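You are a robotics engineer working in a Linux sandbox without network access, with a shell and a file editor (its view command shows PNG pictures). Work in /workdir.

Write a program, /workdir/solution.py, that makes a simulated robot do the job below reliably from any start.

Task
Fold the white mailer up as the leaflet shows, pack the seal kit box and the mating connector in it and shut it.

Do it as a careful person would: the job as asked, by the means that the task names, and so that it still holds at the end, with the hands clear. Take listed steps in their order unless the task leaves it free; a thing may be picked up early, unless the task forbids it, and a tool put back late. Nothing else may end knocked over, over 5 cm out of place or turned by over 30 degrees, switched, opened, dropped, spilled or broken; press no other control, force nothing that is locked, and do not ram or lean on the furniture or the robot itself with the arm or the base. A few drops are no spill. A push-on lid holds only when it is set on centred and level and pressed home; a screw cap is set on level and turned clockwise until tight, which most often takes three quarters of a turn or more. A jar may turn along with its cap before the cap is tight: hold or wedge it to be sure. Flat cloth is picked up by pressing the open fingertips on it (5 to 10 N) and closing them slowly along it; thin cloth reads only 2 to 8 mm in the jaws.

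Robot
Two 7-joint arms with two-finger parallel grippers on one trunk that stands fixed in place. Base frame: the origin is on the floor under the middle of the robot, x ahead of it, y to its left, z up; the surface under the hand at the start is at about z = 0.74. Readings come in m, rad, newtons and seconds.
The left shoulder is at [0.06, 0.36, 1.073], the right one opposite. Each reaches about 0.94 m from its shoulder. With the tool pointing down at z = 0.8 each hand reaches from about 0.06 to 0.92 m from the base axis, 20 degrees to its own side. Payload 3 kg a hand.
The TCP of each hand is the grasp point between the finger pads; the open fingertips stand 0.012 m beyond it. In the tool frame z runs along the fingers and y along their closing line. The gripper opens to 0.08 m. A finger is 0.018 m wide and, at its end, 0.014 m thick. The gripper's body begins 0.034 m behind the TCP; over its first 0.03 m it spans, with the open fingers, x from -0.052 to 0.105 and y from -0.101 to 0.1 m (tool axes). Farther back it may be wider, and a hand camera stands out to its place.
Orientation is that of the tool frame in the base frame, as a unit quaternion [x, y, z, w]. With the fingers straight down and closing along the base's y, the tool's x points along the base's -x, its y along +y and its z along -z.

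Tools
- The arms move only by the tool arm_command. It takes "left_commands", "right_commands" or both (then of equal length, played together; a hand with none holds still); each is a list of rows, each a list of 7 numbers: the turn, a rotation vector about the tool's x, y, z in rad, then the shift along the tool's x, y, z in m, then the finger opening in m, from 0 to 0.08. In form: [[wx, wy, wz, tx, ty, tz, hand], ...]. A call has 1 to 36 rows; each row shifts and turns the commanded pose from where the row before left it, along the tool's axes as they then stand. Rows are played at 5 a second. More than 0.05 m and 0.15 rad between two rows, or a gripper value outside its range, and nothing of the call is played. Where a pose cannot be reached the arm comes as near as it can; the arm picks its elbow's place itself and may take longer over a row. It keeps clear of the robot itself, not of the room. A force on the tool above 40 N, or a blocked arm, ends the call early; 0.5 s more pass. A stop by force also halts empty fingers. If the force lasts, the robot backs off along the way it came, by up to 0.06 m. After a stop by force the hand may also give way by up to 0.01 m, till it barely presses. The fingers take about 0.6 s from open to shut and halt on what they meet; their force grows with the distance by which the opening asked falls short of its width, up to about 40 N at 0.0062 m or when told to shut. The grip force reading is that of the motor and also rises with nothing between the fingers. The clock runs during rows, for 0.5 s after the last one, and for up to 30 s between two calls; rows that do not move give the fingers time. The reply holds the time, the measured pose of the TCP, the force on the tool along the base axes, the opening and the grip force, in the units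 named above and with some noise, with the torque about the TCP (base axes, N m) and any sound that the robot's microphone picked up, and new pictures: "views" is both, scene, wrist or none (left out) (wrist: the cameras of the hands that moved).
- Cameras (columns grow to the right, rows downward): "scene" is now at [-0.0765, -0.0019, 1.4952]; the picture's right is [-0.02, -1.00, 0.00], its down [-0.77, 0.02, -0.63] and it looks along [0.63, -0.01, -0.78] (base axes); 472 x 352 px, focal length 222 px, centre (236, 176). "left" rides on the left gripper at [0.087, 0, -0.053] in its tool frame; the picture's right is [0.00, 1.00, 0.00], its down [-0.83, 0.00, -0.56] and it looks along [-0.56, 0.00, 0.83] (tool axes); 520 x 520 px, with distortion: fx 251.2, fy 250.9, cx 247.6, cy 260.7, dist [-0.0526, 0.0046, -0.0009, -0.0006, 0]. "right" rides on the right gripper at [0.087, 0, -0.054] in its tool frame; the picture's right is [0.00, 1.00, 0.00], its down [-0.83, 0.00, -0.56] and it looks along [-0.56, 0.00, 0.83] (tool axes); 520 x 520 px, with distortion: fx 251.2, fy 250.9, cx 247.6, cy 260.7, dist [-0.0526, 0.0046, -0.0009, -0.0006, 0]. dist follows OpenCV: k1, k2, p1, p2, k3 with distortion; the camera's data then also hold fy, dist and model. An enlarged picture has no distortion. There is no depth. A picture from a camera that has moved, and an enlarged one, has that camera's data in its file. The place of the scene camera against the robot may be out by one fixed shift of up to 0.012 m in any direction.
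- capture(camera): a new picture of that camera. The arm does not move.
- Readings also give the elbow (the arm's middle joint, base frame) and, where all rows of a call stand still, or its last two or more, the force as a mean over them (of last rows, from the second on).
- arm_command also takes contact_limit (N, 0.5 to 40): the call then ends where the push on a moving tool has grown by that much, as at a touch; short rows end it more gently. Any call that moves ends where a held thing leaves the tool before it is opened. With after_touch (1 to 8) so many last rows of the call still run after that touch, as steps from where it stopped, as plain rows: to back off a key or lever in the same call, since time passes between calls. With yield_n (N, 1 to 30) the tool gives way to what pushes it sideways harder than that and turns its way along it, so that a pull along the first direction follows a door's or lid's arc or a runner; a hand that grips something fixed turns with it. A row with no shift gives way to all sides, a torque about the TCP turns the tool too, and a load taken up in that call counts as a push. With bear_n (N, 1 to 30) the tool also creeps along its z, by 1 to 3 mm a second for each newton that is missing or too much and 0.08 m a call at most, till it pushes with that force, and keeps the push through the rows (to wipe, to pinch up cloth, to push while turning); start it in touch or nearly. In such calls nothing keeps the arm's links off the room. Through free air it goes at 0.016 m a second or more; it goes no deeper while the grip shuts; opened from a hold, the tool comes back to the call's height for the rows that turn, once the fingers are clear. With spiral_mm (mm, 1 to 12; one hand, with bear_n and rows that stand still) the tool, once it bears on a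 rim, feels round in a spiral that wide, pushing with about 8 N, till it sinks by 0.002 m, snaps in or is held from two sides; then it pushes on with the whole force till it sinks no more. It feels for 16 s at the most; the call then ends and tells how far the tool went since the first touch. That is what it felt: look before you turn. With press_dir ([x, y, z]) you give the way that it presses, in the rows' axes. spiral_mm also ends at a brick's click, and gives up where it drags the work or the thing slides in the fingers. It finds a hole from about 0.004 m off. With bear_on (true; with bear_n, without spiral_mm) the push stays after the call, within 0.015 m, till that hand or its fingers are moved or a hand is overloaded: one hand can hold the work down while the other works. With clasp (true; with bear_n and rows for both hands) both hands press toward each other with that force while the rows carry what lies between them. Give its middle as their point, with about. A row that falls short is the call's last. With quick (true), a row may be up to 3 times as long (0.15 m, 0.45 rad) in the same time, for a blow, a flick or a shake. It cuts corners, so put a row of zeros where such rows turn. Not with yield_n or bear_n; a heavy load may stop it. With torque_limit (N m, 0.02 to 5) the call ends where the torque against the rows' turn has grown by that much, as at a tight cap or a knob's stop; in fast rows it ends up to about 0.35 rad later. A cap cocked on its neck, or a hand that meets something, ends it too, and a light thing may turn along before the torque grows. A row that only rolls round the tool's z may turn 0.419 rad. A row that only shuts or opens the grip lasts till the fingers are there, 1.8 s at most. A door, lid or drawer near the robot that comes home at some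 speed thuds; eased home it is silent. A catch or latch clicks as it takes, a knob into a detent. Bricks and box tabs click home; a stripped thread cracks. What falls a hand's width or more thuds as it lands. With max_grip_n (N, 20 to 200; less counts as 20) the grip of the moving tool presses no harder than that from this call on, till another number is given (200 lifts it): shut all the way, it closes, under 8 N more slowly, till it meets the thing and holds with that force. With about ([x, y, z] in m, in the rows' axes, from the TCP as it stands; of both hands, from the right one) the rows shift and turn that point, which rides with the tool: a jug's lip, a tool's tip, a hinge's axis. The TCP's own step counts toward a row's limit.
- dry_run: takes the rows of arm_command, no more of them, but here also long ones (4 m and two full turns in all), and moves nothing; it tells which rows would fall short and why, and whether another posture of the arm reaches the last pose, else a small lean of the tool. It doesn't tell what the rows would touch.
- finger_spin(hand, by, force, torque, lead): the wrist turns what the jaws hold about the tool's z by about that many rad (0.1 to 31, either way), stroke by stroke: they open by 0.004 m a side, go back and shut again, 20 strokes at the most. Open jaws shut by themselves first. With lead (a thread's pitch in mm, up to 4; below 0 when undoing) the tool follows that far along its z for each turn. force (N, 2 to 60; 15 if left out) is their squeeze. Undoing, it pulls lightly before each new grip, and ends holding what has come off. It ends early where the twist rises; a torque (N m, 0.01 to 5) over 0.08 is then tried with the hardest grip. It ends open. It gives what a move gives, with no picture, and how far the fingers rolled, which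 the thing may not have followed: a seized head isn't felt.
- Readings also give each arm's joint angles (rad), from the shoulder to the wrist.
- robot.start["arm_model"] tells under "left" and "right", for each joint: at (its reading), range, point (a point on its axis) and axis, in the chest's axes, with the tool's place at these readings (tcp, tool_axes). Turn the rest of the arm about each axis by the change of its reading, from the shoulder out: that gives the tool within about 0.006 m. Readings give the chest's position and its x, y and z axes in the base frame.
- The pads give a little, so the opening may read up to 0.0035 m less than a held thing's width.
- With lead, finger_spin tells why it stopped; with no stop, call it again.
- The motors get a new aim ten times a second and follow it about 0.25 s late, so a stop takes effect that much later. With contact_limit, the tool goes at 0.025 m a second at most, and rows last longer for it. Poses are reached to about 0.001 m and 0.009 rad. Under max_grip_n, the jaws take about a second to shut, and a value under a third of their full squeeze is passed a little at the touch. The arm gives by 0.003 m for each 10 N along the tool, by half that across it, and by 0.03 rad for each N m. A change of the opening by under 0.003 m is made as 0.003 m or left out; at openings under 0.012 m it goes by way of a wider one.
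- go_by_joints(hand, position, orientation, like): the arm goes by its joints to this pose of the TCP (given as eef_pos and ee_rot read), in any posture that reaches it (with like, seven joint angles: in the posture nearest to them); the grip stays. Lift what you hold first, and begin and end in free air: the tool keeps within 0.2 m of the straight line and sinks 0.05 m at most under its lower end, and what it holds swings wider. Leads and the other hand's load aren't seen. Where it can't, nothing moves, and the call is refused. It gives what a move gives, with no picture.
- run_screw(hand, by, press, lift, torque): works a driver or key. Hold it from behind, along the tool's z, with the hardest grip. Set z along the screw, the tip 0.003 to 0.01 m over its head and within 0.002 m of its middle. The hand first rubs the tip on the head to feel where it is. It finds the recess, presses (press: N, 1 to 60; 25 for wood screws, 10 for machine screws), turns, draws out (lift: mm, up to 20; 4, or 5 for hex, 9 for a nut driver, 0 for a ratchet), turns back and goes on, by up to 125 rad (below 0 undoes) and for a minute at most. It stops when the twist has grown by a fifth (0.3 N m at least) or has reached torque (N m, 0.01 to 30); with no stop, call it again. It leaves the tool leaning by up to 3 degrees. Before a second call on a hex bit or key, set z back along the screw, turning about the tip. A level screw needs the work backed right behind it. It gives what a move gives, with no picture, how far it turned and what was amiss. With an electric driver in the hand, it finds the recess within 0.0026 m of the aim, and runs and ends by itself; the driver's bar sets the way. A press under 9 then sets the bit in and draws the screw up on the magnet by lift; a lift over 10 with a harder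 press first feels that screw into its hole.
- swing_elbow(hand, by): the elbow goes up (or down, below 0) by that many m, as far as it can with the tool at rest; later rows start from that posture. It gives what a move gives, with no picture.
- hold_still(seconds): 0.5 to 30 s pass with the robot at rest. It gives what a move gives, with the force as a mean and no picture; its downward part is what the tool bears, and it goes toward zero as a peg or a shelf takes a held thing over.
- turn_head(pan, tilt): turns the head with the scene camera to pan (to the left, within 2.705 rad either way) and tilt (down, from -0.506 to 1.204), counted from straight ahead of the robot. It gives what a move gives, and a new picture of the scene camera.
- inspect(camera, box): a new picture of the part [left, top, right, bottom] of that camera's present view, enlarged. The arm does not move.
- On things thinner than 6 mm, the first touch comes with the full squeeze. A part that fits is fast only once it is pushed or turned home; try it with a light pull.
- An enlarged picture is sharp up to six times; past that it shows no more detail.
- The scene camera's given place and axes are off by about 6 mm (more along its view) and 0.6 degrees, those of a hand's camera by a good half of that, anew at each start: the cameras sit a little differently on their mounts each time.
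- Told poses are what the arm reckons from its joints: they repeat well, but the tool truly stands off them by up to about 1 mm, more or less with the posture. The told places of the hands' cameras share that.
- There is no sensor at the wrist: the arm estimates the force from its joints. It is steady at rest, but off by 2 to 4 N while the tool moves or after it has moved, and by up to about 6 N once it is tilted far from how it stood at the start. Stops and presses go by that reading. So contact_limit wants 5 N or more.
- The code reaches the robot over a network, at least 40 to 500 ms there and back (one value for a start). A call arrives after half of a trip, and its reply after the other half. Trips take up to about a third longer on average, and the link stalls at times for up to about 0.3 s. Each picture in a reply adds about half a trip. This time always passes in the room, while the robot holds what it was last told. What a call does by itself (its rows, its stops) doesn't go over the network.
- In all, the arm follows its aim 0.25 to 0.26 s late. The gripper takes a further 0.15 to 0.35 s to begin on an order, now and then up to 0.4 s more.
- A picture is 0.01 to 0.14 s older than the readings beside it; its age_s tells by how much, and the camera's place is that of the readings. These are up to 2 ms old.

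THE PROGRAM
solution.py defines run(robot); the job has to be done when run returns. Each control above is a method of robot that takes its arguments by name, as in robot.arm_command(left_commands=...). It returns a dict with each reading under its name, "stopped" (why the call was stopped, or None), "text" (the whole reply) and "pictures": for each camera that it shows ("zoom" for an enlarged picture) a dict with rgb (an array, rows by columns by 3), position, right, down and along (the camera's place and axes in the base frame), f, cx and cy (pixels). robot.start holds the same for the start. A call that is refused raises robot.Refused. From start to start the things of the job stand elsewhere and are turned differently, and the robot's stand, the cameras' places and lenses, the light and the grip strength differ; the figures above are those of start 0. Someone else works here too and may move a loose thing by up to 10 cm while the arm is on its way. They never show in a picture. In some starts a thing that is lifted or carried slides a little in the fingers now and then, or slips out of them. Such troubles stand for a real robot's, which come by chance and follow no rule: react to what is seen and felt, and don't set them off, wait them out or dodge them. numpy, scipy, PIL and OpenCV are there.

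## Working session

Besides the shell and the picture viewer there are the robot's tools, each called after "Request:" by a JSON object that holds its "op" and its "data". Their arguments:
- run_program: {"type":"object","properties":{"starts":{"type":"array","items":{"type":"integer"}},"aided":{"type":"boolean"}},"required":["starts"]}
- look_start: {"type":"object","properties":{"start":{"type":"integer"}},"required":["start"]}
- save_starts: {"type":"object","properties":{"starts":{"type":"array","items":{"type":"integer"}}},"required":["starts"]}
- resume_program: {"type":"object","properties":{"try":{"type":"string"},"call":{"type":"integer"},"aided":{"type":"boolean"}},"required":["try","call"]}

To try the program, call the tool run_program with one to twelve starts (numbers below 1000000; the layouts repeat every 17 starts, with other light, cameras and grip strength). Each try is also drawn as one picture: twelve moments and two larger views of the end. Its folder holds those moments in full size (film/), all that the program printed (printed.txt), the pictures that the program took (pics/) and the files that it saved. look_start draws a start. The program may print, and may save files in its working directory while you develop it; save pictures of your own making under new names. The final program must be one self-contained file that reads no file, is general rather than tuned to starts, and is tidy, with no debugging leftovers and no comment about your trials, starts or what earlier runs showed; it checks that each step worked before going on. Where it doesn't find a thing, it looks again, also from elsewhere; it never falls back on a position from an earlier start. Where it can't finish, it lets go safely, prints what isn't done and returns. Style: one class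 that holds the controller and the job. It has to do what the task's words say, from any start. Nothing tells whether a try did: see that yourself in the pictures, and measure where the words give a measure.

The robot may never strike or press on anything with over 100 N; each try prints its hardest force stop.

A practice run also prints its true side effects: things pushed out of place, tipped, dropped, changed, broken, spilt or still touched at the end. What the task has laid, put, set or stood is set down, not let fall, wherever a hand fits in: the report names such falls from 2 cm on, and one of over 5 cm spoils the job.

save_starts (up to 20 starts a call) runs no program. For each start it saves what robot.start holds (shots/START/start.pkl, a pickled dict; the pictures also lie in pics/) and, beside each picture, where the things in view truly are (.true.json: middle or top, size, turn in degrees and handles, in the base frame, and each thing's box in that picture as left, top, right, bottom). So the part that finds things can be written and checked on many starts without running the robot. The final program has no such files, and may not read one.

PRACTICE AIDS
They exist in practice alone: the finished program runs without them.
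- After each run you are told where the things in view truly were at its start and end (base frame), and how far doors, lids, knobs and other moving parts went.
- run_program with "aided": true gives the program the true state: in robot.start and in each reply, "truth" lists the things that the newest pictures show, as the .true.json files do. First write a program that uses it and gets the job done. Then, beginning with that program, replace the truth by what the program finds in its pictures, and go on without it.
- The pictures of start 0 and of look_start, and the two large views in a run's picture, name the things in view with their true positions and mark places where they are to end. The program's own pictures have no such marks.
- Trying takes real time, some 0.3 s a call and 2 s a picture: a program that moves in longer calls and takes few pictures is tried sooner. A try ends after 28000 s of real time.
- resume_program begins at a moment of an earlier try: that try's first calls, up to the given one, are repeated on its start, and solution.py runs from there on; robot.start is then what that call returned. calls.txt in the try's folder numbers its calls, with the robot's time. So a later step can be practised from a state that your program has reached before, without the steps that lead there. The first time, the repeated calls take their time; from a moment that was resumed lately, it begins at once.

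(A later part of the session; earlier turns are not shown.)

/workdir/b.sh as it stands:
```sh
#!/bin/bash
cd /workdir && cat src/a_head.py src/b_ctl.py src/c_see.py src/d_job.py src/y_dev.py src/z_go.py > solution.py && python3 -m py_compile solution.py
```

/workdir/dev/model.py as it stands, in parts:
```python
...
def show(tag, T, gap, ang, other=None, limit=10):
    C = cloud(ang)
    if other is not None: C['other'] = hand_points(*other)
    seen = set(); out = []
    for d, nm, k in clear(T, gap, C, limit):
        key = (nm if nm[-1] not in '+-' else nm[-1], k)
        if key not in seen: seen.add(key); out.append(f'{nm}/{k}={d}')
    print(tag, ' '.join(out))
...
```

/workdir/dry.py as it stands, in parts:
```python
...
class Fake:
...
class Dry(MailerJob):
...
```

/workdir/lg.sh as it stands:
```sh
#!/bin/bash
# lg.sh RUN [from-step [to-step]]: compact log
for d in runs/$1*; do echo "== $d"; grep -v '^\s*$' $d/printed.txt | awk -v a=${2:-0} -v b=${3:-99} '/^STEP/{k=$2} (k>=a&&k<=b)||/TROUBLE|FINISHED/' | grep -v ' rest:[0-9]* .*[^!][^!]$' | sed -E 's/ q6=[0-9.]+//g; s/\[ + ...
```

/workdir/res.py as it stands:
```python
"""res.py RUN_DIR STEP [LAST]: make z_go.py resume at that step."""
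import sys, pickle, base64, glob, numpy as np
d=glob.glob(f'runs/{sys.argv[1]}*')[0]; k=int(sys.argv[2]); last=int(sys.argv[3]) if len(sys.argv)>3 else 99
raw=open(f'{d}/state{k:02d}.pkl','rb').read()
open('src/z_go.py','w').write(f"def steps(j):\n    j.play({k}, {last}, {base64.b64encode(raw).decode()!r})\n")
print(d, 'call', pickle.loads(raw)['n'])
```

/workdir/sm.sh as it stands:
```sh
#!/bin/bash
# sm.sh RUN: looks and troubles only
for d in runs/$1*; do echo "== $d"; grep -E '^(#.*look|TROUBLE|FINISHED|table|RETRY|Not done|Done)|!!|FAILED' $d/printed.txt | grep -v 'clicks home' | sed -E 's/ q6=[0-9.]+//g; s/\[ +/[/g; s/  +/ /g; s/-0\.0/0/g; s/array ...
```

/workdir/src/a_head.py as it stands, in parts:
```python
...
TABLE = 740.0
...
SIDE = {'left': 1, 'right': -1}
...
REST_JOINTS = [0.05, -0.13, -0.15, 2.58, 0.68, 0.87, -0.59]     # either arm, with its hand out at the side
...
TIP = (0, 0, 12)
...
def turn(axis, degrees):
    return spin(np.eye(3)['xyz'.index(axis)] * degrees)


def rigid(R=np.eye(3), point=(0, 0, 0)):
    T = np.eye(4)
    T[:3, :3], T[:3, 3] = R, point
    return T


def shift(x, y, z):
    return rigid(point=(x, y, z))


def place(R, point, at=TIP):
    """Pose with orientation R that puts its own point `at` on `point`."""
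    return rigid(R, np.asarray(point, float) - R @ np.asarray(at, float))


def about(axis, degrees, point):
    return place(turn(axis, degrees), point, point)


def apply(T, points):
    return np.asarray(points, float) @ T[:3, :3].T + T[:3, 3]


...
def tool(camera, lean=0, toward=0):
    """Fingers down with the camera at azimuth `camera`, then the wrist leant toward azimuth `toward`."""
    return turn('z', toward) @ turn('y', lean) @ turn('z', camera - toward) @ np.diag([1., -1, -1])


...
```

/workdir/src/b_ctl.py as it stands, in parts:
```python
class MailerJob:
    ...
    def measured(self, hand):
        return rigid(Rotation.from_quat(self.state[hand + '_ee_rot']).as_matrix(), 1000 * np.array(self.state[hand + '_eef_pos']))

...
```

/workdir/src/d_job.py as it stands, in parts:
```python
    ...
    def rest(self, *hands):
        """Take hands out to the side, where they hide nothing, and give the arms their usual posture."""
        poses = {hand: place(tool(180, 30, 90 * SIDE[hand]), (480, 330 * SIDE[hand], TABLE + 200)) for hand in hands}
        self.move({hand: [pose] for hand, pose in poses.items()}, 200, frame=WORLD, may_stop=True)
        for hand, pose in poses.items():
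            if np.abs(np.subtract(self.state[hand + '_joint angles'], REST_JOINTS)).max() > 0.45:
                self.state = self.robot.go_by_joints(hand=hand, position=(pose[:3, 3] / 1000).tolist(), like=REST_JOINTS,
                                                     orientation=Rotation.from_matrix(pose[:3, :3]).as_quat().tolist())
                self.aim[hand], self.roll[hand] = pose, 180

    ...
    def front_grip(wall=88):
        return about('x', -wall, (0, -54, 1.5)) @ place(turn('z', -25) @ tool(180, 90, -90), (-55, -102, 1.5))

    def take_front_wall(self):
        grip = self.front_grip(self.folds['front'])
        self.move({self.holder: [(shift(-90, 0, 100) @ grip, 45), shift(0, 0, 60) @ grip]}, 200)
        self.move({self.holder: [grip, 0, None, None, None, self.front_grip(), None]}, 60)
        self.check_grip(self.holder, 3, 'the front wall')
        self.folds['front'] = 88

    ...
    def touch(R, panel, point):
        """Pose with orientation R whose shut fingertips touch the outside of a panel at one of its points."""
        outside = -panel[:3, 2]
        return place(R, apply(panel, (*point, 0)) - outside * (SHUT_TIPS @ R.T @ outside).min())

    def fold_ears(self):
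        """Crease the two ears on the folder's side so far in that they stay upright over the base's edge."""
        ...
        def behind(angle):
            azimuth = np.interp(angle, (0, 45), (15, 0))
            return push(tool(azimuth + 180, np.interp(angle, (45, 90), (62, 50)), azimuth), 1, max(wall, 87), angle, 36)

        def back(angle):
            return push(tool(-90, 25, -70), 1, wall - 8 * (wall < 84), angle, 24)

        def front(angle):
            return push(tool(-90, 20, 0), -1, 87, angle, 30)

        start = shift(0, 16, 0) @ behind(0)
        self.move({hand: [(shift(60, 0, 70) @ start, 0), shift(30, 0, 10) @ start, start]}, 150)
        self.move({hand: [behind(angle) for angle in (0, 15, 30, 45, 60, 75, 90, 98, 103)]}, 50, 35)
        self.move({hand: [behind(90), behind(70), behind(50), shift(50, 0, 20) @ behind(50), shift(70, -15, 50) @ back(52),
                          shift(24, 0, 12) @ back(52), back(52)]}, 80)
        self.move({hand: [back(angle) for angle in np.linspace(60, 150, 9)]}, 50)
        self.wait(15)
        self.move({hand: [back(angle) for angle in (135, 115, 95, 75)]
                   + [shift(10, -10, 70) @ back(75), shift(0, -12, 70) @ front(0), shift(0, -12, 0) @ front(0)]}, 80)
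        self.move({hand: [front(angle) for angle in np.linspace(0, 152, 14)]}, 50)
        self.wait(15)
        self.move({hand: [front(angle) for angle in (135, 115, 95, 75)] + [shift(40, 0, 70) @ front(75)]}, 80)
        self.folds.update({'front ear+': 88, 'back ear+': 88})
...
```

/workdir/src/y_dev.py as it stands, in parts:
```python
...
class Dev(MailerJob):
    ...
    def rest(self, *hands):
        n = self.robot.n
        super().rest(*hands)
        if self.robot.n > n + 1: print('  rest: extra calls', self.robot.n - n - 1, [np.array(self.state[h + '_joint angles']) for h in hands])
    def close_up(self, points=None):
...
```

```bash
cd /workdir && W=330 ./sm.sh 057; for s in 3 4 7 12; do ./lg.sh 057_start$s | tail -4; done
```

```text
== runs/057_start12
#4 look1 survey moved=1.7 at=[435.9 -73.8] -157 off(-0.9,-16.5,-0.1) | 
table 234 738 off(-0.2,-0.7,-0.2) 
#30 look3 lay_out moved=0.0 at=[430.3 -59. ] -157 off(-0.2,-0.7,-0.2) | 
#36 look4 lay_out moved=9.4 at=[468.2 83.5] -177 off(-0.8,-1.2,-0.1) | 
#54 look5 fold_front_wall moved=3.1 at=[436.9 22.7] -90 off(-0.9,1.1,0) tilt=8 tip=8/nan front=53/nan | 
#64 look6 fold_back_wall moved=0.5 at=[436.5 22.7] -90 off(-1.3,0.1,-0.4) front=78/nan back=80/nan lid=1/nan | 
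 #71 [231] fold_ears:728 r: e=[0 0 0] F=[-1 0 -1] g=0.0 z=37.0 q6=-0.2 | bw=70 be+=85 fw=88 off(-2.0,0.0,0) !! right hand out of reach, approached as far as the arm can: row 6 (row 6: the arm would meet the other arm; short by 0.007 m and 0.0 rad) stopped in row 6 (left hand): the arm was blocked (arm near the other arm); the co
TROUBLE a move ended early (stopped in row 6 (left hand): the arm was blocked (arm near the other arm); the commanded pose is now the measured one) [0.6 0.4 0.1 2.4 1.3 0.3 -2.2] [0.7 0.6 -0.1 1.9 2.7 -0.2 -2. ]
== runs/057_start3
#4 look1 survey moved=0.5 at=[383.5 -4.5] -117 off(-0.8,0.5,0.4) | 
table 232 696 off(-0.3,0.6,0) 
#30 look3 lay_out moved=0.1 at=[383.7 -3.9] -117 off(-0.2,0.6,0) | 
#38 look5 lay_out moved=37.8 at=[419.7 80.2] -169 off(-1.3,-0.6,-0.2) | 
#43 look6 lay_out moved=12.2 at=[434.5 79.9] -176 off(-1.4,-0.3,-0.3) | 
#61 look7 fold_front_wall moved=1.2 at=[395.9 20.8] -90 off(-0.2,1.1,-0.1) tilt=7 tip=7/nan front=77/nan | 
#71 look8 fold_back_wall moved=0.7 at=[395.7 21.3] -90 off(-0.6,0.8,-0.2) front=65/nan back=80/nan lid=2/1 | 
 #78 [238] fold_ears:728 r: e=[0 0 0] F=[2 1 -2] g=0.0 z=35.9 q6=-0.1 | bw=73 be+=80 fw=88 off(-1.4,0.4,0.4) !! right hand out of reach, approached as far as the arm can: row 4 (row 4: the arm would meet the other arm; short by 0.008 m and 0.0 rad)
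TROUBLE a move ended early (out of reach) [0.5 0.3 0.2 2.5 1.4 0.3 -2.3] [0.9 0.6 -0.1 2.1 2.3 -0.1 -1.6]
== runs/057_start4
#4 look1 survey moved=0.3 at=[643.6 -44.2] -144 off(7.3,10.0,-0.2) | 
table 484 976 off(-1.3,0.2,0.0) 
#42 look3 lay_out moved=0.1 at=[642.4 -57.1] -144 off(-1.3,0.3,0.0) | 
#48 look4 lay_out moved=12.3 at=[571.4 79. ] -176 off(-0.6,-1.2,0.1) | 
#66 look5 fold_front_wall moved=1.6 at=[578.2 21.1] -90 off(-0.8,1.3,0) tilt=9 tip=9/nan front=47/77 | fw=77
#76 look6 fold_back_wall moved=1.5 at=[576.7 21.1] -90 off(-1.0,0.9,-0.1) front=55/nan back=80/nan lid=3/nan | 
#92 look7 fold_side moved=3.3 at=[580. 18.2] -91 off(-0.7,-0.9,0.3) back=81/79 front ear+=106/91 back ear+=100/87 | bw=79 fw=88
 #98 [323] fold_side_wall:767 r: e=[0 0 0] F=[-2 0 2] g=26.8 z=31.5 | bw=78 fw=88 t+=64 off(1.2,0.2,-0.4) !! stopped in row 14 (right hand): the held thing left the tool; the commanded pose is now the measured one
 #105 [339] fold_side_wall:773 r: e=[0 0 0] F=[2 1 21] g=11.2 z=23.1 | bw=82 fw=88 i+=100 t+=80 off(0.2,1.2,0.4) !! heard: click, click
#113 look8 fold_side moved=2.3 at=[579.9 16.3] -91 off(-0.7,0.1,0.2) lid=-1/nan | 
 #120 [386] fold_ears:728 l: e=[0 0 0] F=[0 -2 0] g=0.0 z=25.8 q6=-0.2 | bw=89 be+=141 fw=89 w+=9 off(-1.0,-1.9,1.0) !! stopped in row 9 (left hand): the arm was blocked (arm near the other arm); the commanded pose is now the measured one
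TROUBLE a move ended early (stopped in row 9 (left hand): the arm was blocked (arm near the other arm); the commanded pose is now the measured one) [0.6 0.6 -0. 2.2 0.4 -0.2 0.1] [0.3 0.5 0.3 2.2 0.9 0.2 -1.9]
== runs/057_start7
#4 look1 survey moved=1.1 at=[514.2 -13.1] 47 off(1.8,1.5,0.1) | 
table 287 743 off(-0.8,0.3,0) 
 #23 [38] put:835 l: e=[0 0 0] F=[-2 -2 -1] g=46.8 z=7.0 | off(-0.8,0.3,0) !! stopped in row 5 (left hand): the force on the tool changed by as much as was asked; the commanded pose now lies on the row's line, as far along as the tool got
 #37 [58] put:835 r: e=[0 0 0] F=[0 0 2] g=20.1 z=8.6 | off(-0.8,0.3,0) !! stopped in row 5 (right hand): the force on the tool changed by as much as was asked; the commanded pose now lies on the row's line, as far along as the tool go
#42 look3 lay_out moved=0.0 at=[515.1 -10.4] 47 off(-0.8,0.3,0) | 
#50 look4 lay_out moved=26.7 at=[484.3 -86.2] 7 off(1.0,-0.5,-0.1) | 
#55 look5 lay_out moved=9.2 at=[475.5 -81.1] 2 off(0.9,-0.9,-0.1) | 
#73 look6 fold_front_wall moved=2.5 at=[444.4 -18.6] -90 off(0,-0.7,-0.1) tilt=8 tip=8/nan front=45/nan | 
#83 look7 fold_back_wall moved=0.6 at=[443.9 -18.6] -90 off(-0.4,-1.2,-0.1) front=55/nan back=80/nan lid=2/nan | 
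 #90 [263] fold_ears:728 r: e=[0 0 0] F=[1 -2 1] g=0.0 z=38.0 q6=-0.2 | bw=73 be+=116 fw=88 off(0.0,0.2,0.2) !! right hand out of reach, approached as far as the arm can: row 7 (row 7: the arm would meet the other arm; short by 0.008 m and 0.0 rad)
TROUBLE a move ended early (out of reach) [0.1 0.4 0.5 2.4 1.1 0.2 -2.1] [0.8 0.7 -0.1 1.8 2.8 -0.2 -2.2]
 #76 [229] fold_ears:725 r: e=[1 0 0] F=[0 1 -4] g=0.0 z=39.7 | bw=82 be+=95 fw=88 off(-1.6,0.4,0.4)
 #77 [236] fold_ears:726 r: e=[1 0 0] F=[1 1 -1] g=0.0 z=30.3 q6=-0.1 | bw=73 be+=61 fw=88 off(-2.0,0.6,0.8)
 #78 [238] fold_ears:728 r: e=[0 0 0] F=[2 1 -2] g=0.0 z=35.9 q6=-0.1 | bw=73 be+=80 fw=88 off(-1.4,0.4,0.4) !! right hand out of reach, approached as far as the arm can: row 4 (row 4: the arm would meet the other arm; short by 0.
TROUBLE a move ended early (out of reach) [0.5 0.3 0.2 2.5 1.4 0.3 -2.3] [0.9 0.6 -0.1 2.1 2.3 -0.1 -1.6]
 #118 [375] fold_ears:725 l: e=[0 1 0] F=[4 -1 0] g=0.0 z=38.6 | bw=90 be+=103 fw=90 off(0.2,-2.7,0.6) tilt=1
 #119 [382] fold_ears:726 l: e=[3 2 1] F=[5 -1 1] g=0.0 z=26.8 q6=-0.1 | be+=50 fw=89 w+=10 off(-5.1,1.0,3.5)
 #120 [386] fold_ears:728 l: e=[0 0 0] F=[0 -2 0] g=0.0 z=25.8 q6=-0.2 | bw=89 be+=141 fw=89 w+=9 off(-1.0,-1.9,1.0) !! stopped in row 9 (left hand): the arm was blocked (arm near the other arm); the commanded pose is now the meas
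TROUBLE a move ended early (stopped in row 9 (left hand): the arm was blocked (arm near the other arm); the commanded pose is now the measured one) [0.6 0.6 -0. 2.2 0.4 -0.2 0.1] [0.3 0.5 0.3 2.2 0.9 0.2 -1.9]
 #88 [252] fold_ears:725 r: e=[1 0 1] F=[4 -1 -1] g=0.0 z=40.2 | bw=86 be+=101 fw=88 off(0.4,0.0,0.1)
 #89 [259] fold_ears:726 r: e=[1 1 0] F=[3 -3 -1] g=0.0 z=31.0 q6=-0.1 | bw=74 be+=65 fw=88 off(-0.2,1.0,0.6)
 #90 [263] fold_ears:728 r: e=[0 0 0] F=[1 -2 1] g=0.0 z=38.0 q6=-0.2 | bw=73 be+=116 fw=88 off(0.0,0.2,0.2) !! right hand out of reach, approached as far as the arm can: row 7 (row 7: the arm would meet the other arm; short by 0.
TROUBLE a move ended early (out of reach) [0.1 0.4 0.5 2.4 1.1 0.2 -2.1] [0.8 0.7 -0.1 1.8 2.8 -0.2 -2.2]
 #69 [220] fold_ears:725 r: e=[1 0 1] F=[1 1 1] g=0.0 z=40.2 | bw=82 be+=95 fw=88 off(-2.2,0.2,0.2)
 #70 [228] fold_ears:726 r: e=[0 0 1] F=[0 0 0] g=0.0 z=31.6 q6=-0.1 | bw=72 be+=60 fw=88 off(-2.6,1.0,0.6)
 #71 [231] fold_ears:728 r: e=[0 0 0] F=[-1 0 -1] g=0.0 z=37.0 q6=-0.2 | bw=70 be+=85 fw=88 off(-2.0,0.0,0) !! right hand out of reach, approached as far as the arm can: row 6 (row 6: the arm would meet the other arm; short by 0.0
TROUBLE a move ended early (stopped in row 6 (left hand): the arm was blocked (arm near the other arm); the commanded pose is now the measured one) [0.6 0.4 0.1 2.4 1.3 0.3 -2.2] [0.7 0.6 -0.1 1.9 2.7 -0.2 -2. ]
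```

```bash
cd /workdir && grep -n "def ears" -A42 dev/steps.py | cut -c1-230; grep -v '^\s*$' runs/032_start12/printed.txt | cut -c1-200 | head -24; ./lg.sh 057_start4 5 6 | cut -c1-150 | grep -v side_wall
```

```text
111:    def ears(self, hand, wall):
112-        def low(angle):
113-            azimuth = np.interp(angle, (0, 45), (15, 0))
114-            return self.ear_pusher(tool(azimuth + 180, np.interp(angle, (45, 90), (62, 50)), azimuth), 1, 87, angle, 36)
115-        def back(angle):
116-            return self.ear_pusher(tool(-90, 25, -70), 1, wall, angle, 24)
117-        def front(angle):
118-            return self.ear_pusher(tool(-90, 20, 0), -1, 87, angle, 30)
119-        start = shift(0, 16, 0) @ low(0)
120-        self.move({hand: [(shift(60, 0, 70) @ start, 0), shift(30, 0, 10) @ start, start]}, 150, 40)
121-        self.move({hand: [low(a) for a in (0, 15, 30, 45, 60, 75, 90, 98, 106)]}, 50, tag='ear')
122-        self.move({hand: [low(a) for a in (90, 70, 50)] + [shift(50, 0, 20) @ low(50), shift(30, -30, 60) @ back(30), back(30)]}, 80, tag='free')
123-        self.move({hand: [back(a) for a in np.linspace(45, 150, 10)] + [None]}, 50, tag='crease'); self.peek((50, 0, 40), 45)
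124-        self.wait(15)
125-        self.move({hand: [back(a) for a in (135, 115, 95, 75)] + [shift(10, 0, 70) @ back(75), shift(0, -12, 70) @ front(0), shift(0, -12, 0) @ front(0)]}, 80, tag='free')
126-        self.move({hand: [front(a) for a in np.linspace(0, 152, 14)] + [None]}, 50, tag='crease'); self.peek((50, 0, 40), 45)
127-        self.wait(15)
128-        self.move({hand: [front(a) for a in (135, 115, 95, 75)] + [shift(40, 0, 70) @ front(75)]}, 80, tag='free')
129-
130-    def raise_back_wall(self, hand):
131-        R = tool(180, 62, 0)
132-        self.move({hand: [place(R, (175, 40, 150)), place(R, (175, 125, 125)), place(R, (116, 125, 120))]}, 120, 40)
133-        self.move({hand: [place(R, (116, 58, 125)), None]}, 40, tag='upright')
134-        self.move({hand: [place(R, (116, 100, 122)), place(R, (175, 100, 122))]}, 40, tag='free')
135-
136-    def side_wall(self, holder, hand):
137-        def pusher(fold, over=0, gap=0, lean=45, radius=112, roll=90):
138-            panel = about('y', -fold, (88.2, 0, 1.5)) @ about('y', -over, (155, 0, 1.5))
139-            reach = gap / 2 + 14.3
140-            corner = (9, 0, 12) if roll == 0 else (0, reach, 12) if roll == 90 else (9, reach, 12)
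141-            return place(tool(180 + roll, lean, 0), apply(panel, (88.2 + radius, -8, 0)), corner), gap
142-        def jaws(inner, outer):
143-            d = np.subtract(inner, outer); middle = np.add(inner, outer) / 2
144-            return place(tool(-90, np.degrees(np.arctan2(d[1], -d[0])), 0), (middle[0], -8, middle[1])), float(np.hypot(*d))
145-        under = pusher(8, lean=47, radius=120, roll=0)[0]
146-        self.move({holder: [about('y', -5, (-100, 0, 0)) @ self.wall_grip()], hand: [(shift(35, 0, 60) @ under, 0), shift(35, 0, 5) @ under]}, 120, 40)
147-        self.move({hand: [shift(25, 0, 0) @ under, under]}, 40, tag='under'); self.peek((100, 0, 40), 60)
148-        self.move({holder: [self.wall_grip()], hand: [pusher(20, radius=116, roll=0)]}, 40, tag='down')
149-        self.move({hand: [pusher(30, roll=0), pusher(40, roll=0), pusher(50, roll=30), pusher(60, roll=60), pusher(72), pusher(82), pusher(90), pusher(90, 10)]}, 60, tag='up')
150-        self.move({hand: [pusher(90, 25, 20, 40), pusher(90, 40, 40, 35), pusher(90, 55, 56, 30)]}, 40, tag='over')
151-        roll = (((45, 82), (93, 54)), ((42, 68), (90.5, 40)), ((43, 50), (90.2, 32)), ((51.5, 33), (90, 28)), ((66, 28), (90, 27)), ((74, 27), (90, 27)), ((79, 25), (90, 25)))
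152-        self.move({hand: [jaws(*r) for r in roll]}, 30, tag='roll', strict=False)
153-        clicks = 0
[226] crease r: e=[0.2 0.1 0.3] F=[0 0 1] g=0.0 | bw=77.0 fw=87.9 rbe=116.7 rfe=58.9 off(-1,-0,0)
[227] crease r: e=[-0.2 -0.9 -0.2] F=[ 2  2 -1] g=0.0 | bw=76.4 fw=87.8 rbe=134.4 rfe=58.9 off(-1,0,0)
[228] crease r: e=[-0.3 -0.8 -0.4] F=[ 1  1 -1] g=0.0 | bw=75.6 fw=87.8 rbe=139.2 rfe=58.9 off(-1,0,0)
    peek bw=75.4 fw=87.8 rbe=139.0 rfe=58.9 off(-1,0,0)
[252] free r: e=[-0.3 -0.5 -0.1] F=[-1  1  0] g=0.0 | bw=72.2 fw=87.8 rbe=82.4 rfe=58.9 off(-1,0,0)
    peek bw=72.2 fw=87.8 rbe=82.4 rfe=58.9 off(-1,-0,-0)
[258] crease r: e=[ 0.1 -0.7 -0.1] F=[2 0 0] g=0.0 | bw=72.2 fw=87.7 rbe=82.4 rfe=117.8 off(-2,0,0)
[259] crease r: e=[-0.1 -0.2  0.1] F=[ 0  0 -1] g=0.0 | bw=72.3 fw=87.8 rbe=82.4 rfe=136.7 off(-1,-0,0)
[260] crease r: e=[-0.2 -0.5 -0.6] F=[ 0  0 -2] g=0.0 | bw=72.3 fw=87.9 rbe=82.4 rfe=142.2 off(-1,0,0)
    peek bw=72.3 fw=87.9 rbe=82.4 rfe=142.1 off(-1,-0,-0)
[284] free r: e=[ 0.3 -0.7 -0.1] F=[ 0  0 -2] g=0.0 | bw=72.3 fw=87.9 rbe=82.4 rfe=84.5 off(-1,-1,-0)
    peek bw=72.3 fw=87.8 rbe=82.4 rfe=84.5 off(-1,-0,-0)
[292] upright r: e=[ 0.3 -0.2  0.5] F=[-1  1 -1] g=0.0 | bw=92.6 fw=88.7 rbe=82.4 rfe=84.5 rlw=3.8 off(-1,-1,0) z=0 tilt=1
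[295] free r: e=[-0.2  0.6 -0.1] F=[0 1 0] g=0.0 | bw=79.5 fw=87.9 rbe=82.4 rfe=84.5 off(-1,0,0)
[300] under r: e=[2.2 0.6 0.5] F=[ 6  1 -1] g=0.0 | bw=74.1 fw=87.1 rfe=84.5 row=2.2 off(-3,4,0) z=18 tilt=19
    peek bw=74.1 fw=87.1 rfe=84.5 row=2.2 off(-3,4,0) z=18 tilt=19
[303] down l: e=[-0.2 -0.4  0.3] F=[1 2 1] g=2.8 r: e=[-0.3  0.6  0. ] F=[-1  0 -1] g=0.0 | bw=72.9 fw=76.2 rbe=82.3 rfe=84.5 riw=8.2 row=15.1 rwt=9.0 off(-2,0,1)
[305] raise r: e=[-0.1  0.2  0.2] F=[ 0  1 -1] g=0.0 | bw=72.9 fw=80.5 rbe=82.3 rfe=84.5 riw=6.7 row=42.8 rwt=7.6 off(-1,-1,0) z=4 tilt=4
[308] raise r: e=[0.2 0.7 0.6] F=[2 0 0] g=0.0 | bw=72.9 fw=81.9 rbe=82.3 rfe=84.5 riw=5.6 row=66.0 rwt=6.4 off(-1,-1,0) z=6 tilt=6
[310] up r: e=[-0.2 -0.2  1. ] F=[0 2 0] g=0.0 l: e=[ 0.7 -0.3  0.4] F=[ 2 -2  4] g=2.8 | bw=72.8 fw=88.0 rbe=88.0 rfe=89.0 riw=4.7 row=85.9 rwt=5.3 off(1,0,0)
[311] up r: e=[-0.3 -0.1  0.5] F=[ 0  3 -1] g=0.0 | fw=87.9 rbe=89.5 rfe=89.5 riw=4.6 row=89.9 rwt=5.2 off(0,0,0)
    peek fw=87.9 rbe=89.5 rfe=89.5 riw=4.6 row=89.8 rwt=5.2 off(0,0,0)
[313] over r: e=[-1.1  0.4  1.7] F=[-2  0  4] g=56.3 | bw=72.8 fw=87.7 rbe=91.9 rfe=89.5 riw=13.7 row=90.0 rwt=40.2 off(0,0,0)
[314] roll r: e=[0.4 0.4 0.7] F=[2 1 0] g=56.0 | bw=72.9 fw=87.8 rbe=96.8 rfe=90.1 riw=12.6 row=90.4 rwt=59.7 off(-1,1,0)
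== runs/057_start4
STEP 5 fold_side ['left'] call 76 t=219
 #77 [224] take_front_wall:690 l: e=[-1 0 1] F=[-1 -1 -1] g=44.7 z=108.9 | bw=80 fw=77 off(-0.9,1.3,0.3)
 #78 [229] take_front_wall:691 l: e=[0 1 1] F=[0 -2 1] g=2.9 z=50.3 | bw=79 fw=88 off(0.0,1.3,0.3)
 #79 [231] carry:613 l: e=[0 1 1] F=[0 -2 3] g=2.9 z=50.1 | bw=78 fw=88 off(2.0,3.1,0.0)
 #80 [236] fold_ears:724 r: e=[1 -1 0] F=[1 2 0] g=0.0 z=36.9 | bw=78 fw=88 off(1.0,1.1,-0.2)
 #81 [239] fold_ears:725 r: e=[2 0 1] F=[1 0 0] g=0.0 z=40.4 | bw=83 be+=98 fw=88 off(0.0,0.3,0)
 #82 [247] fold_ears:726 r: e=[2 -1 1] F=[0 0 2] g=0.0 z=31.7 q6=-0.1 | bw=74 be+=62 fw=88 off(0.0,1.5,0.2)
 #83 [250] fold_ears:728 r: e=[1 -1 0] F=[0 0 2] g=0.0 z=34.5 q6=-0.1 | bw=73 be+=147 fw=88 off(0.2,1.3,0)
 #85 [271] fold_ears:730 r: e=[1 -1 1] F=[1 0 2] g=0.0 z=31.6 | bw=69 fw=88 off(1.0,0.5,-0.2)
 #86 [275] fold_ears:732 r: e=[2 -1 0] F=[-1 -1 1] g=0.0 z=33.5 | bw=69 fw=88 fe+=152 off(0.0,1.3,0)
 #88 [293] fold_ears:734 r: e=[2 -1 0] F=[-1 1 1] g=0.0 z=103.7 | bw=69 fw=88 off(0.8,0.5,-0.2)
 #89 [299] straighten_back_wall:742 r: e=[1 -2 1] F=[1 1 1] g=0.0 z=120.8 | bw=69 fw=88 off(0.8,0.4,-0.3)
 #90 [304] straighten_back_wall:743 r: e=[2 0 1] F=[-2 1 0] g=0.0 z=123.1 | bw=80 fw=88 off(0.5,0.3,-0.6)
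 #91 [306] fold_side:792 r: e=[2 -1 0] F=[0 1 -1] g=0.0 z=130.3 | bw=79 fw=88 off(0.5,0.3,-0.6)
#92 look7 fold_side moved=3.3 at=[580. 18.2] -91 off(-0.7,-0.9,0.3) back=81/79 front ear+=106/91 back ear+=100/87 | bw=79 fw=88
 #111 [354] leave_front_wall:697 l: e=[0 0 0] F=[0 0 -1] g=35.9 z=159.1 | bw=88 fw=88 off(1.3,-0.1,-0.2)
#113 look8 fold_side moved=2.3 at=[579.9 16.3] -91 off(-0.7,0.1,0.2) lid=-1/nan | 
STEP 6 fold_side ['right'] call 113 t=357
 #114 [361] take_front_wall:690 r: e=[1 -2 -11] F=[0 2 0] g=44.7 z=98.1 | bw=88 fw=88 off(0.8,0.2,0)
 #115 [365] take_front_wall:691 r: e=[0 -2 -12] F=[1 3 2] g=2.9 z=37.8 | bw=88 fw=90 off(0.7,-2.7,0.1) tilt=1
 #116 [367] carry:613 r: e=[-1 -3 -12] F=[0 2 1] g=2.9 z=37.8 | bw=88 fw=90 off(3.3,-4.0,-0.3) tilt=1
 #117 [371] fold_ears:724 l: e=[1 1 0] F=[0 0 -1] g=0.0 z=37.2 | bw=88 fw=90 off(0.6,-2.9,0.4) tilt=1
 #118 [375] fold_ears:725 l: e=[0 1 0] F=[4 -1 0] g=0.0 z=38.6 | bw=90 be+=103 fw=90 off(0.2,-2.7,0.6) tilt=1
 #119 [382] fold_ears:726 l: e=[3 2 1] F=[5 -1 1] g=0.0 z=26.8 q6=-0.1 | be+=50 fw=89 w+=10 off(-5.1,1.0,3.5)
 #120 [386] fold_ears:728 l: e=[0 0 0] F=[0 -2 0] g=0.0 z=25.8 q6=-0.2 | bw=89 be+=141 fw=89 w+=9 off(-1.0,-1.9,1.0) !! stopped in row 9 (left hand): 
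TROUBLE a move ended early (stopped in row 9 (left hand): the arm was blocked (arm near the other arm); the commanded pose is now the measured one) [0
```

View /workdir/runs/057_start7/film.png

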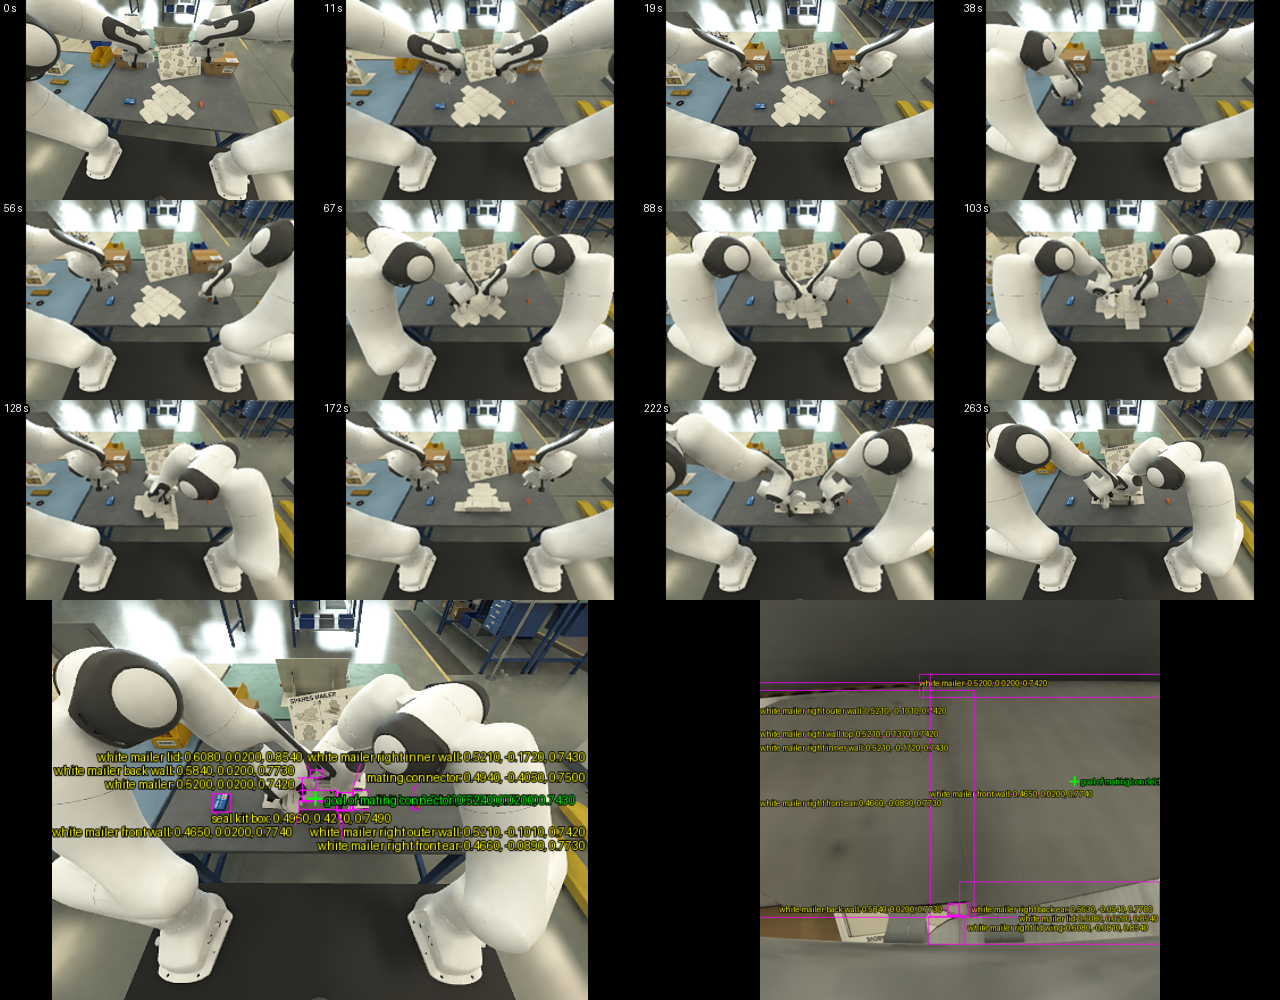

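```bash
cd /workdir && cat > t.py <<'E'
import sys; sys.path.insert(0,'dev')
import model as M
exec(''.join(open(f'src/{n}.py').read() for n in ('a_head','b_ctl','c_see','d_job')))
J=MailerJob
def push(R,end,wall,angle,height,r=125): return J.touch(R, about('x', end * wall, (0, end * 54, 1.5)) @ about('y', -angle, (85, 0, 1.5)), (r, end * (54 + height)))
H=J.front_grip()
for wall in (89,73):
  for lean,tw,cam,r in ((25,-70,-90,125),(30,-75,-90,125),(28,-65,-100,126),(28,-70,-80,126)):
    print('wall',wall,'lean',lean,tw,cam,r)
    for a in (50,70,90,120,150):
        P=push(tool(cam,lean,tw),1,wall,a,24,r)
        M.show(f'  {a}',P,0,dict(fw=88,bw=wall,rbe=a),(H,3),limit=14)
E
python3 t.py | sed -E 's/tip[+-]\/rbe=[-0-9.]+ ?//g'
```

```text
wall 89 lean 25 -70 -90 125
  50 mid+/rbe=-6.1 blk/rlw=-4.2 cam/rfe=-2.2 brk/rfe=7.1 
  70 mid+/rbe=-5.2 blk/rlw=5.5 brk/rfe=7.6 cam/rfe=9.4 
  90 mid+/rbe=-3.5 brk/rfe=6.8 blk/rlw=13.6
  120 mid+/rbe=0.3 brk/fw=5.1 brk/rfe=6.3 
  150 brk/fw=-0.4 body/other=5.4 blk/rlw=6.6 blk/lid=6.7 cam/fw=11.2 brk/rfe=11.5 cam/rfe=12.2
wall 89 lean 30 -75 -90 125
  50 mid+/rbe=-6.5 cam/rfe=-0.3 blk/rlw=0.4 brk/rfe=0.7 
  70 mid+/rbe=-5.8 brk/rfe=2.4 cam/rfe=11.6 blk/rlw=12.4 
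  90 mid+/rbe=-3.7 brk/rfe=2.4
  120 brk/fw=0.9 brk/rfe=2.2 
  150 brk/fw=-4.9 body/other=2.6 brk/rfe=12.0 cam/fw=12.9 blk/lid=13.2 blk/rlw=13.2
wall 89 lean 28 -65 -100 126
  50 mid+/rbe=-4.7 cam/rfe=-1.6 brk/rfe=3.3 blk/rlw=4.0 body/lid=10.3
  70 mid+/rbe=-4.1 brk/rfe=5.0 blk/rlw=7.6 cam/rfe=9.2 
  90 mid+/rbe=-1.5 brk/rfe=5.9 
  120 mid+/rbe=1.0 brk/fw=3.7 brk/rfe=5.1 
  150 brk/fw=-0.9 blk/lid=9.1 blk/rlw=10.2 cam/fw=11.0
wall 89 lean 28 -70 -80 126
  50 mid+/rbe=-5.5 blk/rlw=-0.3 cam/rfe=-0.0 brk/rfe=8.8 
  70 mid+/rbe=-5.3 brk/rfe=8.8 blk/rlw=10.3 cam/rfe=10.6
  90 mid+/rbe=-2.9 brk/rfe=5.5 body/fw=9.7
  120 brk/rfe=3.5 brk/fw=5.0 body/fw=6.9 
  150 brk/fw=-4.7 brk/rfe=2.4 body/other=5.8 cam/rfe=7.5 blk/lid=7.7 cam/fw=8.3 blk/rlw=8.7
wall 73 lean 25 -70 -90 125
  50 mid+/rbe=-6.3 cam/rfe=-3.6 brk/rfe=11.0
  70 mid+/rbe=-5.5 cam/rfe=1.7 brk/rfe=10.7 
  90 mid+/rbe=-3.2 cam/rfe=9.4 cam/fw=12.2 brk/rfe=12.5
  120 brk/fw=11.1 cam/rfe=11.9 cam/fw=12.2 brk/rfe=12.5
  150 cam/fw=1.6 brk/fw=2.7 cam/rfe=5.6 brk/rfe=13.7
wall 73 lean 30 -75 -90 125
  50 mid+/rbe=-6.1 cam/rfe=-6.0 brk/rfe=1.8 
  70 mid+/rbe=-5.9 cam/rfe=3.6 brk/rfe=4.6 
  90 mid+/rbe=-2.6 brk/rfe=6.9 cam/rfe=11.5 cam/fw=13.8
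  120 brk/fw=5.7 brk/rfe=7.1 
  150 brk/fw=-3.1 cam/fw=3.3 body/other=5.5 cam/rfe=7.7 brk/rfe=13.5
wall 73 lean 28 -65 -100 126
  50 cam/rfe=-7.0 mid+/rbe=-6.1 brk/rfe=7.1 
  70 mid+/rbe=-3.8 cam/rfe=0.7 brk/rfe=8.3 cam/fw=12.0 
  90 mid+/rbe=-0.2 cam/fw=9.0 cam/rfe=9.2 brk/rfe=11.6 
  120 brk/fw=9.3 cam/fw=11.0 brk/rfe=11.2 
  150 cam/fw=1.6 brk/fw=2.4 
wall 73 lean 28 -70 -80 126
  50 mid+/rbe=-6.4 cam/rfe=-2.4 brk/rfe=11.4
  70 mid+/rbe=-4.3 cam/rfe=4.4 brk/rfe=12.2 
  90 mid+/rbe=-0.1 cam/rfe=9.7 brk/rfe=10.8
  120 brk/rfe=9.1 brk/fw=9.8 cam/rfe=10.4 
  150 brk/fw=-2.7 cam/fw=-1.2 cam/rfe=-1.2 brk/rfe=2.0 body/other=6.3
```

```bash
cd /workdir && python3 - <<'E'
p='src/d_job.py'; s=open(p).read()
s=s.replace("""            return push(tool(-90, 25, -70), 1, wall - 8 * (wall < 84), angle, 24)""","""            return push(tool(-97, 27, -66), 1, wall - 8 * (wall < 84), angle, np.interp(angle, (50, 100), (30, 24)))""")
s=s.replace("""shift(50, 0, 20) @ behind(50), shift(70, -15, 50) @ back(52),
                          shift(24, 0, 12) @ back(52), back(52)]}, 80)""","""shift(70, 0, 20) @ behind(50), place(tool(-110), (230, -15, 80)),
                          shift(45, 0, 45) @ back(52), shift(20, 0, 15) @ back(52), back(52)]}, 80)""")
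s=s.replace("""            if np.abs(np.subtract(self.state[hand + '_joint angles'], REST_JOINTS)).max() > 0.45:""","""            astray = np.linalg.norm((self.measured(hand) - pose)[:3, 3]) > 1.5
            if astray or np.abs(np.subtract(self.state[hand + '_joint angles'], REST_JOINTS)).max() > 0.45:""")
open(p,'w').write(s)
p='src/y_dev.py'; s=open(p).read()
s=s.replace(""" q6={r[h + '_joint angles'][5]:.1f}\"""","""\" + (f" q={np.array(r[h + '_joint angles'])}" if r[h + '_joint angles'][5] < 0.15 or abs(r[h + '_joint angles'][4]) > 2 else '')""")
s=s.replace("print('  rest: extra calls', self.robot.n - n - 1, [np.array(self.state[h + '_joint angles']) for h in hands])","print('  rest: extra calls', self.robot.n - n - 1)")
open(p,'w').write(s)
E
cat > t.py <<'E'
exec(open('dry.py').read().split("if __name__")[0])
for wall in (89,80):
    r=Fake(); j=r.job=Dry(r); r.width=0; j.edge,j.far=230,900; j.box=rigid(turn('z',-90),(520,20,TABLE)); j.folds=dict(front=80,back=wall)
    j.rest(*SIDE); j.take_front_wall(); r.log=[]; j.fold_ears()
    lines=sorted({l[1] for l in r.log}); inv=np.linalg.inv(j.box)
    for fn,ln,P,g,hands,box,folds in r.log:
        if ln==lines[2]: M.show(str(apply(inv@P['right'],TIP).round()),inv@P['right'],0,dict(fw=88,bw=wall if wall>85 else 74,rbe=60),(inv@P['left'],3),limit=9)
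E
python3 t.py | grep = | sed -E 's/tip[+-]\/rbe=[-0-9.]+ ?//g' | grep = ; python3 res.py 057_start7 5; ./b.sh
```

```text
[92. 15. 38.] body/rlw=4.3 body/rfe=6.2
[122.  33.  38.] cam/rlw=6.9 
[134.  34.  39.] blk/rlw=4.8 cam/rfe=7.1 mid+/rbe=8.4
[124.  34.  32.] cam/rfe=-1.9 blk/rlw=-1.7 mid+/rbe=-1.1 brk/rfe=8.8
[92. 16. 40.] mid+/rbe=-6.6 body/rlw=1.2 body/rfe=7.1
[134.  44.  44.] mid+/rbe=5.5 cam/rfe=6.6
[124.  44.  36.] cam/rfe=-3.2 mid+/rbe=-3.1
runs/057_start7 call 83
```

Request:
{"op": "resume_program", "data": {"try": "057_start7", "call": 83, "aided": true}}

```text
start 7: the program ran to its end; ended at 727 s after 150 calls; force stops 1, the hardest at 50 N; side effects: spares box front is still touched; spares box lid is still touched; picture: runs/058_start7/film.png
truly, at the start (base frame, m): white mailer middle [0.514, -0.011, 0.741], turned 47.0 degrees; seal kit box middle [0.442, 0.327, 0.749], turned -87.0 degrees; white mailer inside top [0.511, -0.008, 0.743], turned 47.0 degrees; mating connector middle [0.481, -0.26, 0.75], turned 85.0 degrees; white mailer right lid wing middle [0.458, 0.18, 0.741], turned to 0.0 degrees (shut 90.0, open 0.0); white mailer right back ear middle [0.526, 0.127, 0.741], turned to 0.0 degrees (shut 90.0, open 0.0); white mailer right inner wall middle [0.646, 0.13, 0.741], turned to 0.0 degrees (shut 90.0, open 0.0); white mailer right wall top middle [0.621, 0.104, 0.741], turned to 0.0 degrees (shut 90.0, open 0.0); white mailer right outer wall middle [0.597, 0.078, 0.741], turned to -0.0 degrees (shut 90.0, open 0.0); white mailer left front ear middle [0.502, -0.148, 0.741], turned to -0.0 degrees (shut 90.0, open 0.0); white mailer front wall middle [0.577, -0.069, 0.741], turned to 0.0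 degrees (shut 90.0, open 0.0); white mailer lid middle [0.389, 0.107, 0.741], turned to -0.0 degrees (shut 90.0, open 0.0); white mailer back wall middle [0.451, 0.049, 0.741], turned to -0.0 degrees (shut 90.0, open 0.0); white mailer tuck flap middle [0.33, 0.162, 0.741], turned to -0.0 degrees (shut 90.0, open 0.0); white mailer right front ear middle [0.651, 0.011, 0.741], turned to -0.0 degrees (shut 90.0, open 0.0); white mailer left outer wall middle [0.432, -0.099, 0.741], turned to -0.0 degrees (shut 90.0, open 0.0)
truly, at the end (base frame, m): white mailer middle [0.502, 0.075, 0.742], turned -174.0 degrees; seal kit box middle [0.516, 0.157, 0.749], turned 6.0 degrees; white mailer inside top [0.502, 0.071, 0.743], turned -174.0 degrees; mating connector middle [0.47, 0.073, 0.754], turned 7.0 degrees; white mailer lid middle [0.507, 0.026, 0.859], turned to 1.6 degrees (shut 90.0, open 0.0); white mailer left lid wing middle [0.578, 0.056, 0.858], turned to 98.1 degrees (shut 90.0, open 0.0); white mailer back wall middle [0.507, 0.022, 0.775], turned to 91.1 degrees (shut 90.0, open 0.0); white mailer tuck flap middle [0.504, 0.055, 0.923], turned to 63.8 degrees (shut 90.0, open 0.0); white mailer right lid wing middle [0.43, 0.042, 0.858], turned to 96.5 degrees (shut 90.0, open 0.0); white mailer left wall top middle [0.587, 0.084, 0.807], turned to 90.9 degrees (shut 90.0, open 0.0); white mailer right wall top middle [0.417, 0.067, 0.807], turned to 79.1 degrees (shut 90.0, open 0.0); white mailer front wall middle [0.497, 0.129, 0.774], turned to 90.4 degrees (shut 90.0, open 0.0); white mailer left inner wall middle [0.583, 0.083, 0.775], turned to 88.5 degrees (shut 90.0, open 0.0); white mailer right inner wall middle [0.421, 0.068, 0.776], turned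 to 100.2 degrees (shut 90.0, open 0.0); white mailer left outer wall middle [0.59, 0.084, 0.774], turned to 89.6 degrees (shut 90.0, open 0.0); white mailer right back ear middle [0.42, 0.038, 0.772], turned to 89.5 degrees (shut 90.0, open 0.0)
truly, parts that move: white mailer right lid wing turns from 90 (shut) to 0 (open) degrees: 0 at the start, 0 to 161.2 on the way, 96.5 at the end; white mailer right back ear turns from 90 (shut) to 0 (open) degrees: 0 at the start, -5.2 to 149.7 on the way, 89.5 at the end; white mailer right inner wall turns from 90 (shut) to 0 (open) degrees: 0 at the start, 0 to 122.1 on the way, 100.2 at the end; white mailer right wall top turns from 90 (shut) to 0 (open) degrees: 0 at the start, -0.3 to 79.6 on the way, 79.1 at the end; white mailer right outer wall turns from 90 (shut) to 0 (open) degrees: -0 at the start, -0 to 90.4 on the way, 89.7 at the end; white mailer left front ear turns from 90 (shut) to 0 (open) degrees: -0 at the start, -0 to 149.5 on the way, 89.5 at the end; white mailer front wall turns from 90 (shut) to 0 (open) degrees: 0 at the start, 0 to 130.4 on the way, 90.4 at the end; white mailer lid turns from 90 (shut) to 0 (open) degrees: -0 at the start, -4.2 to 14.1 on the way, 1.6 at the end
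```

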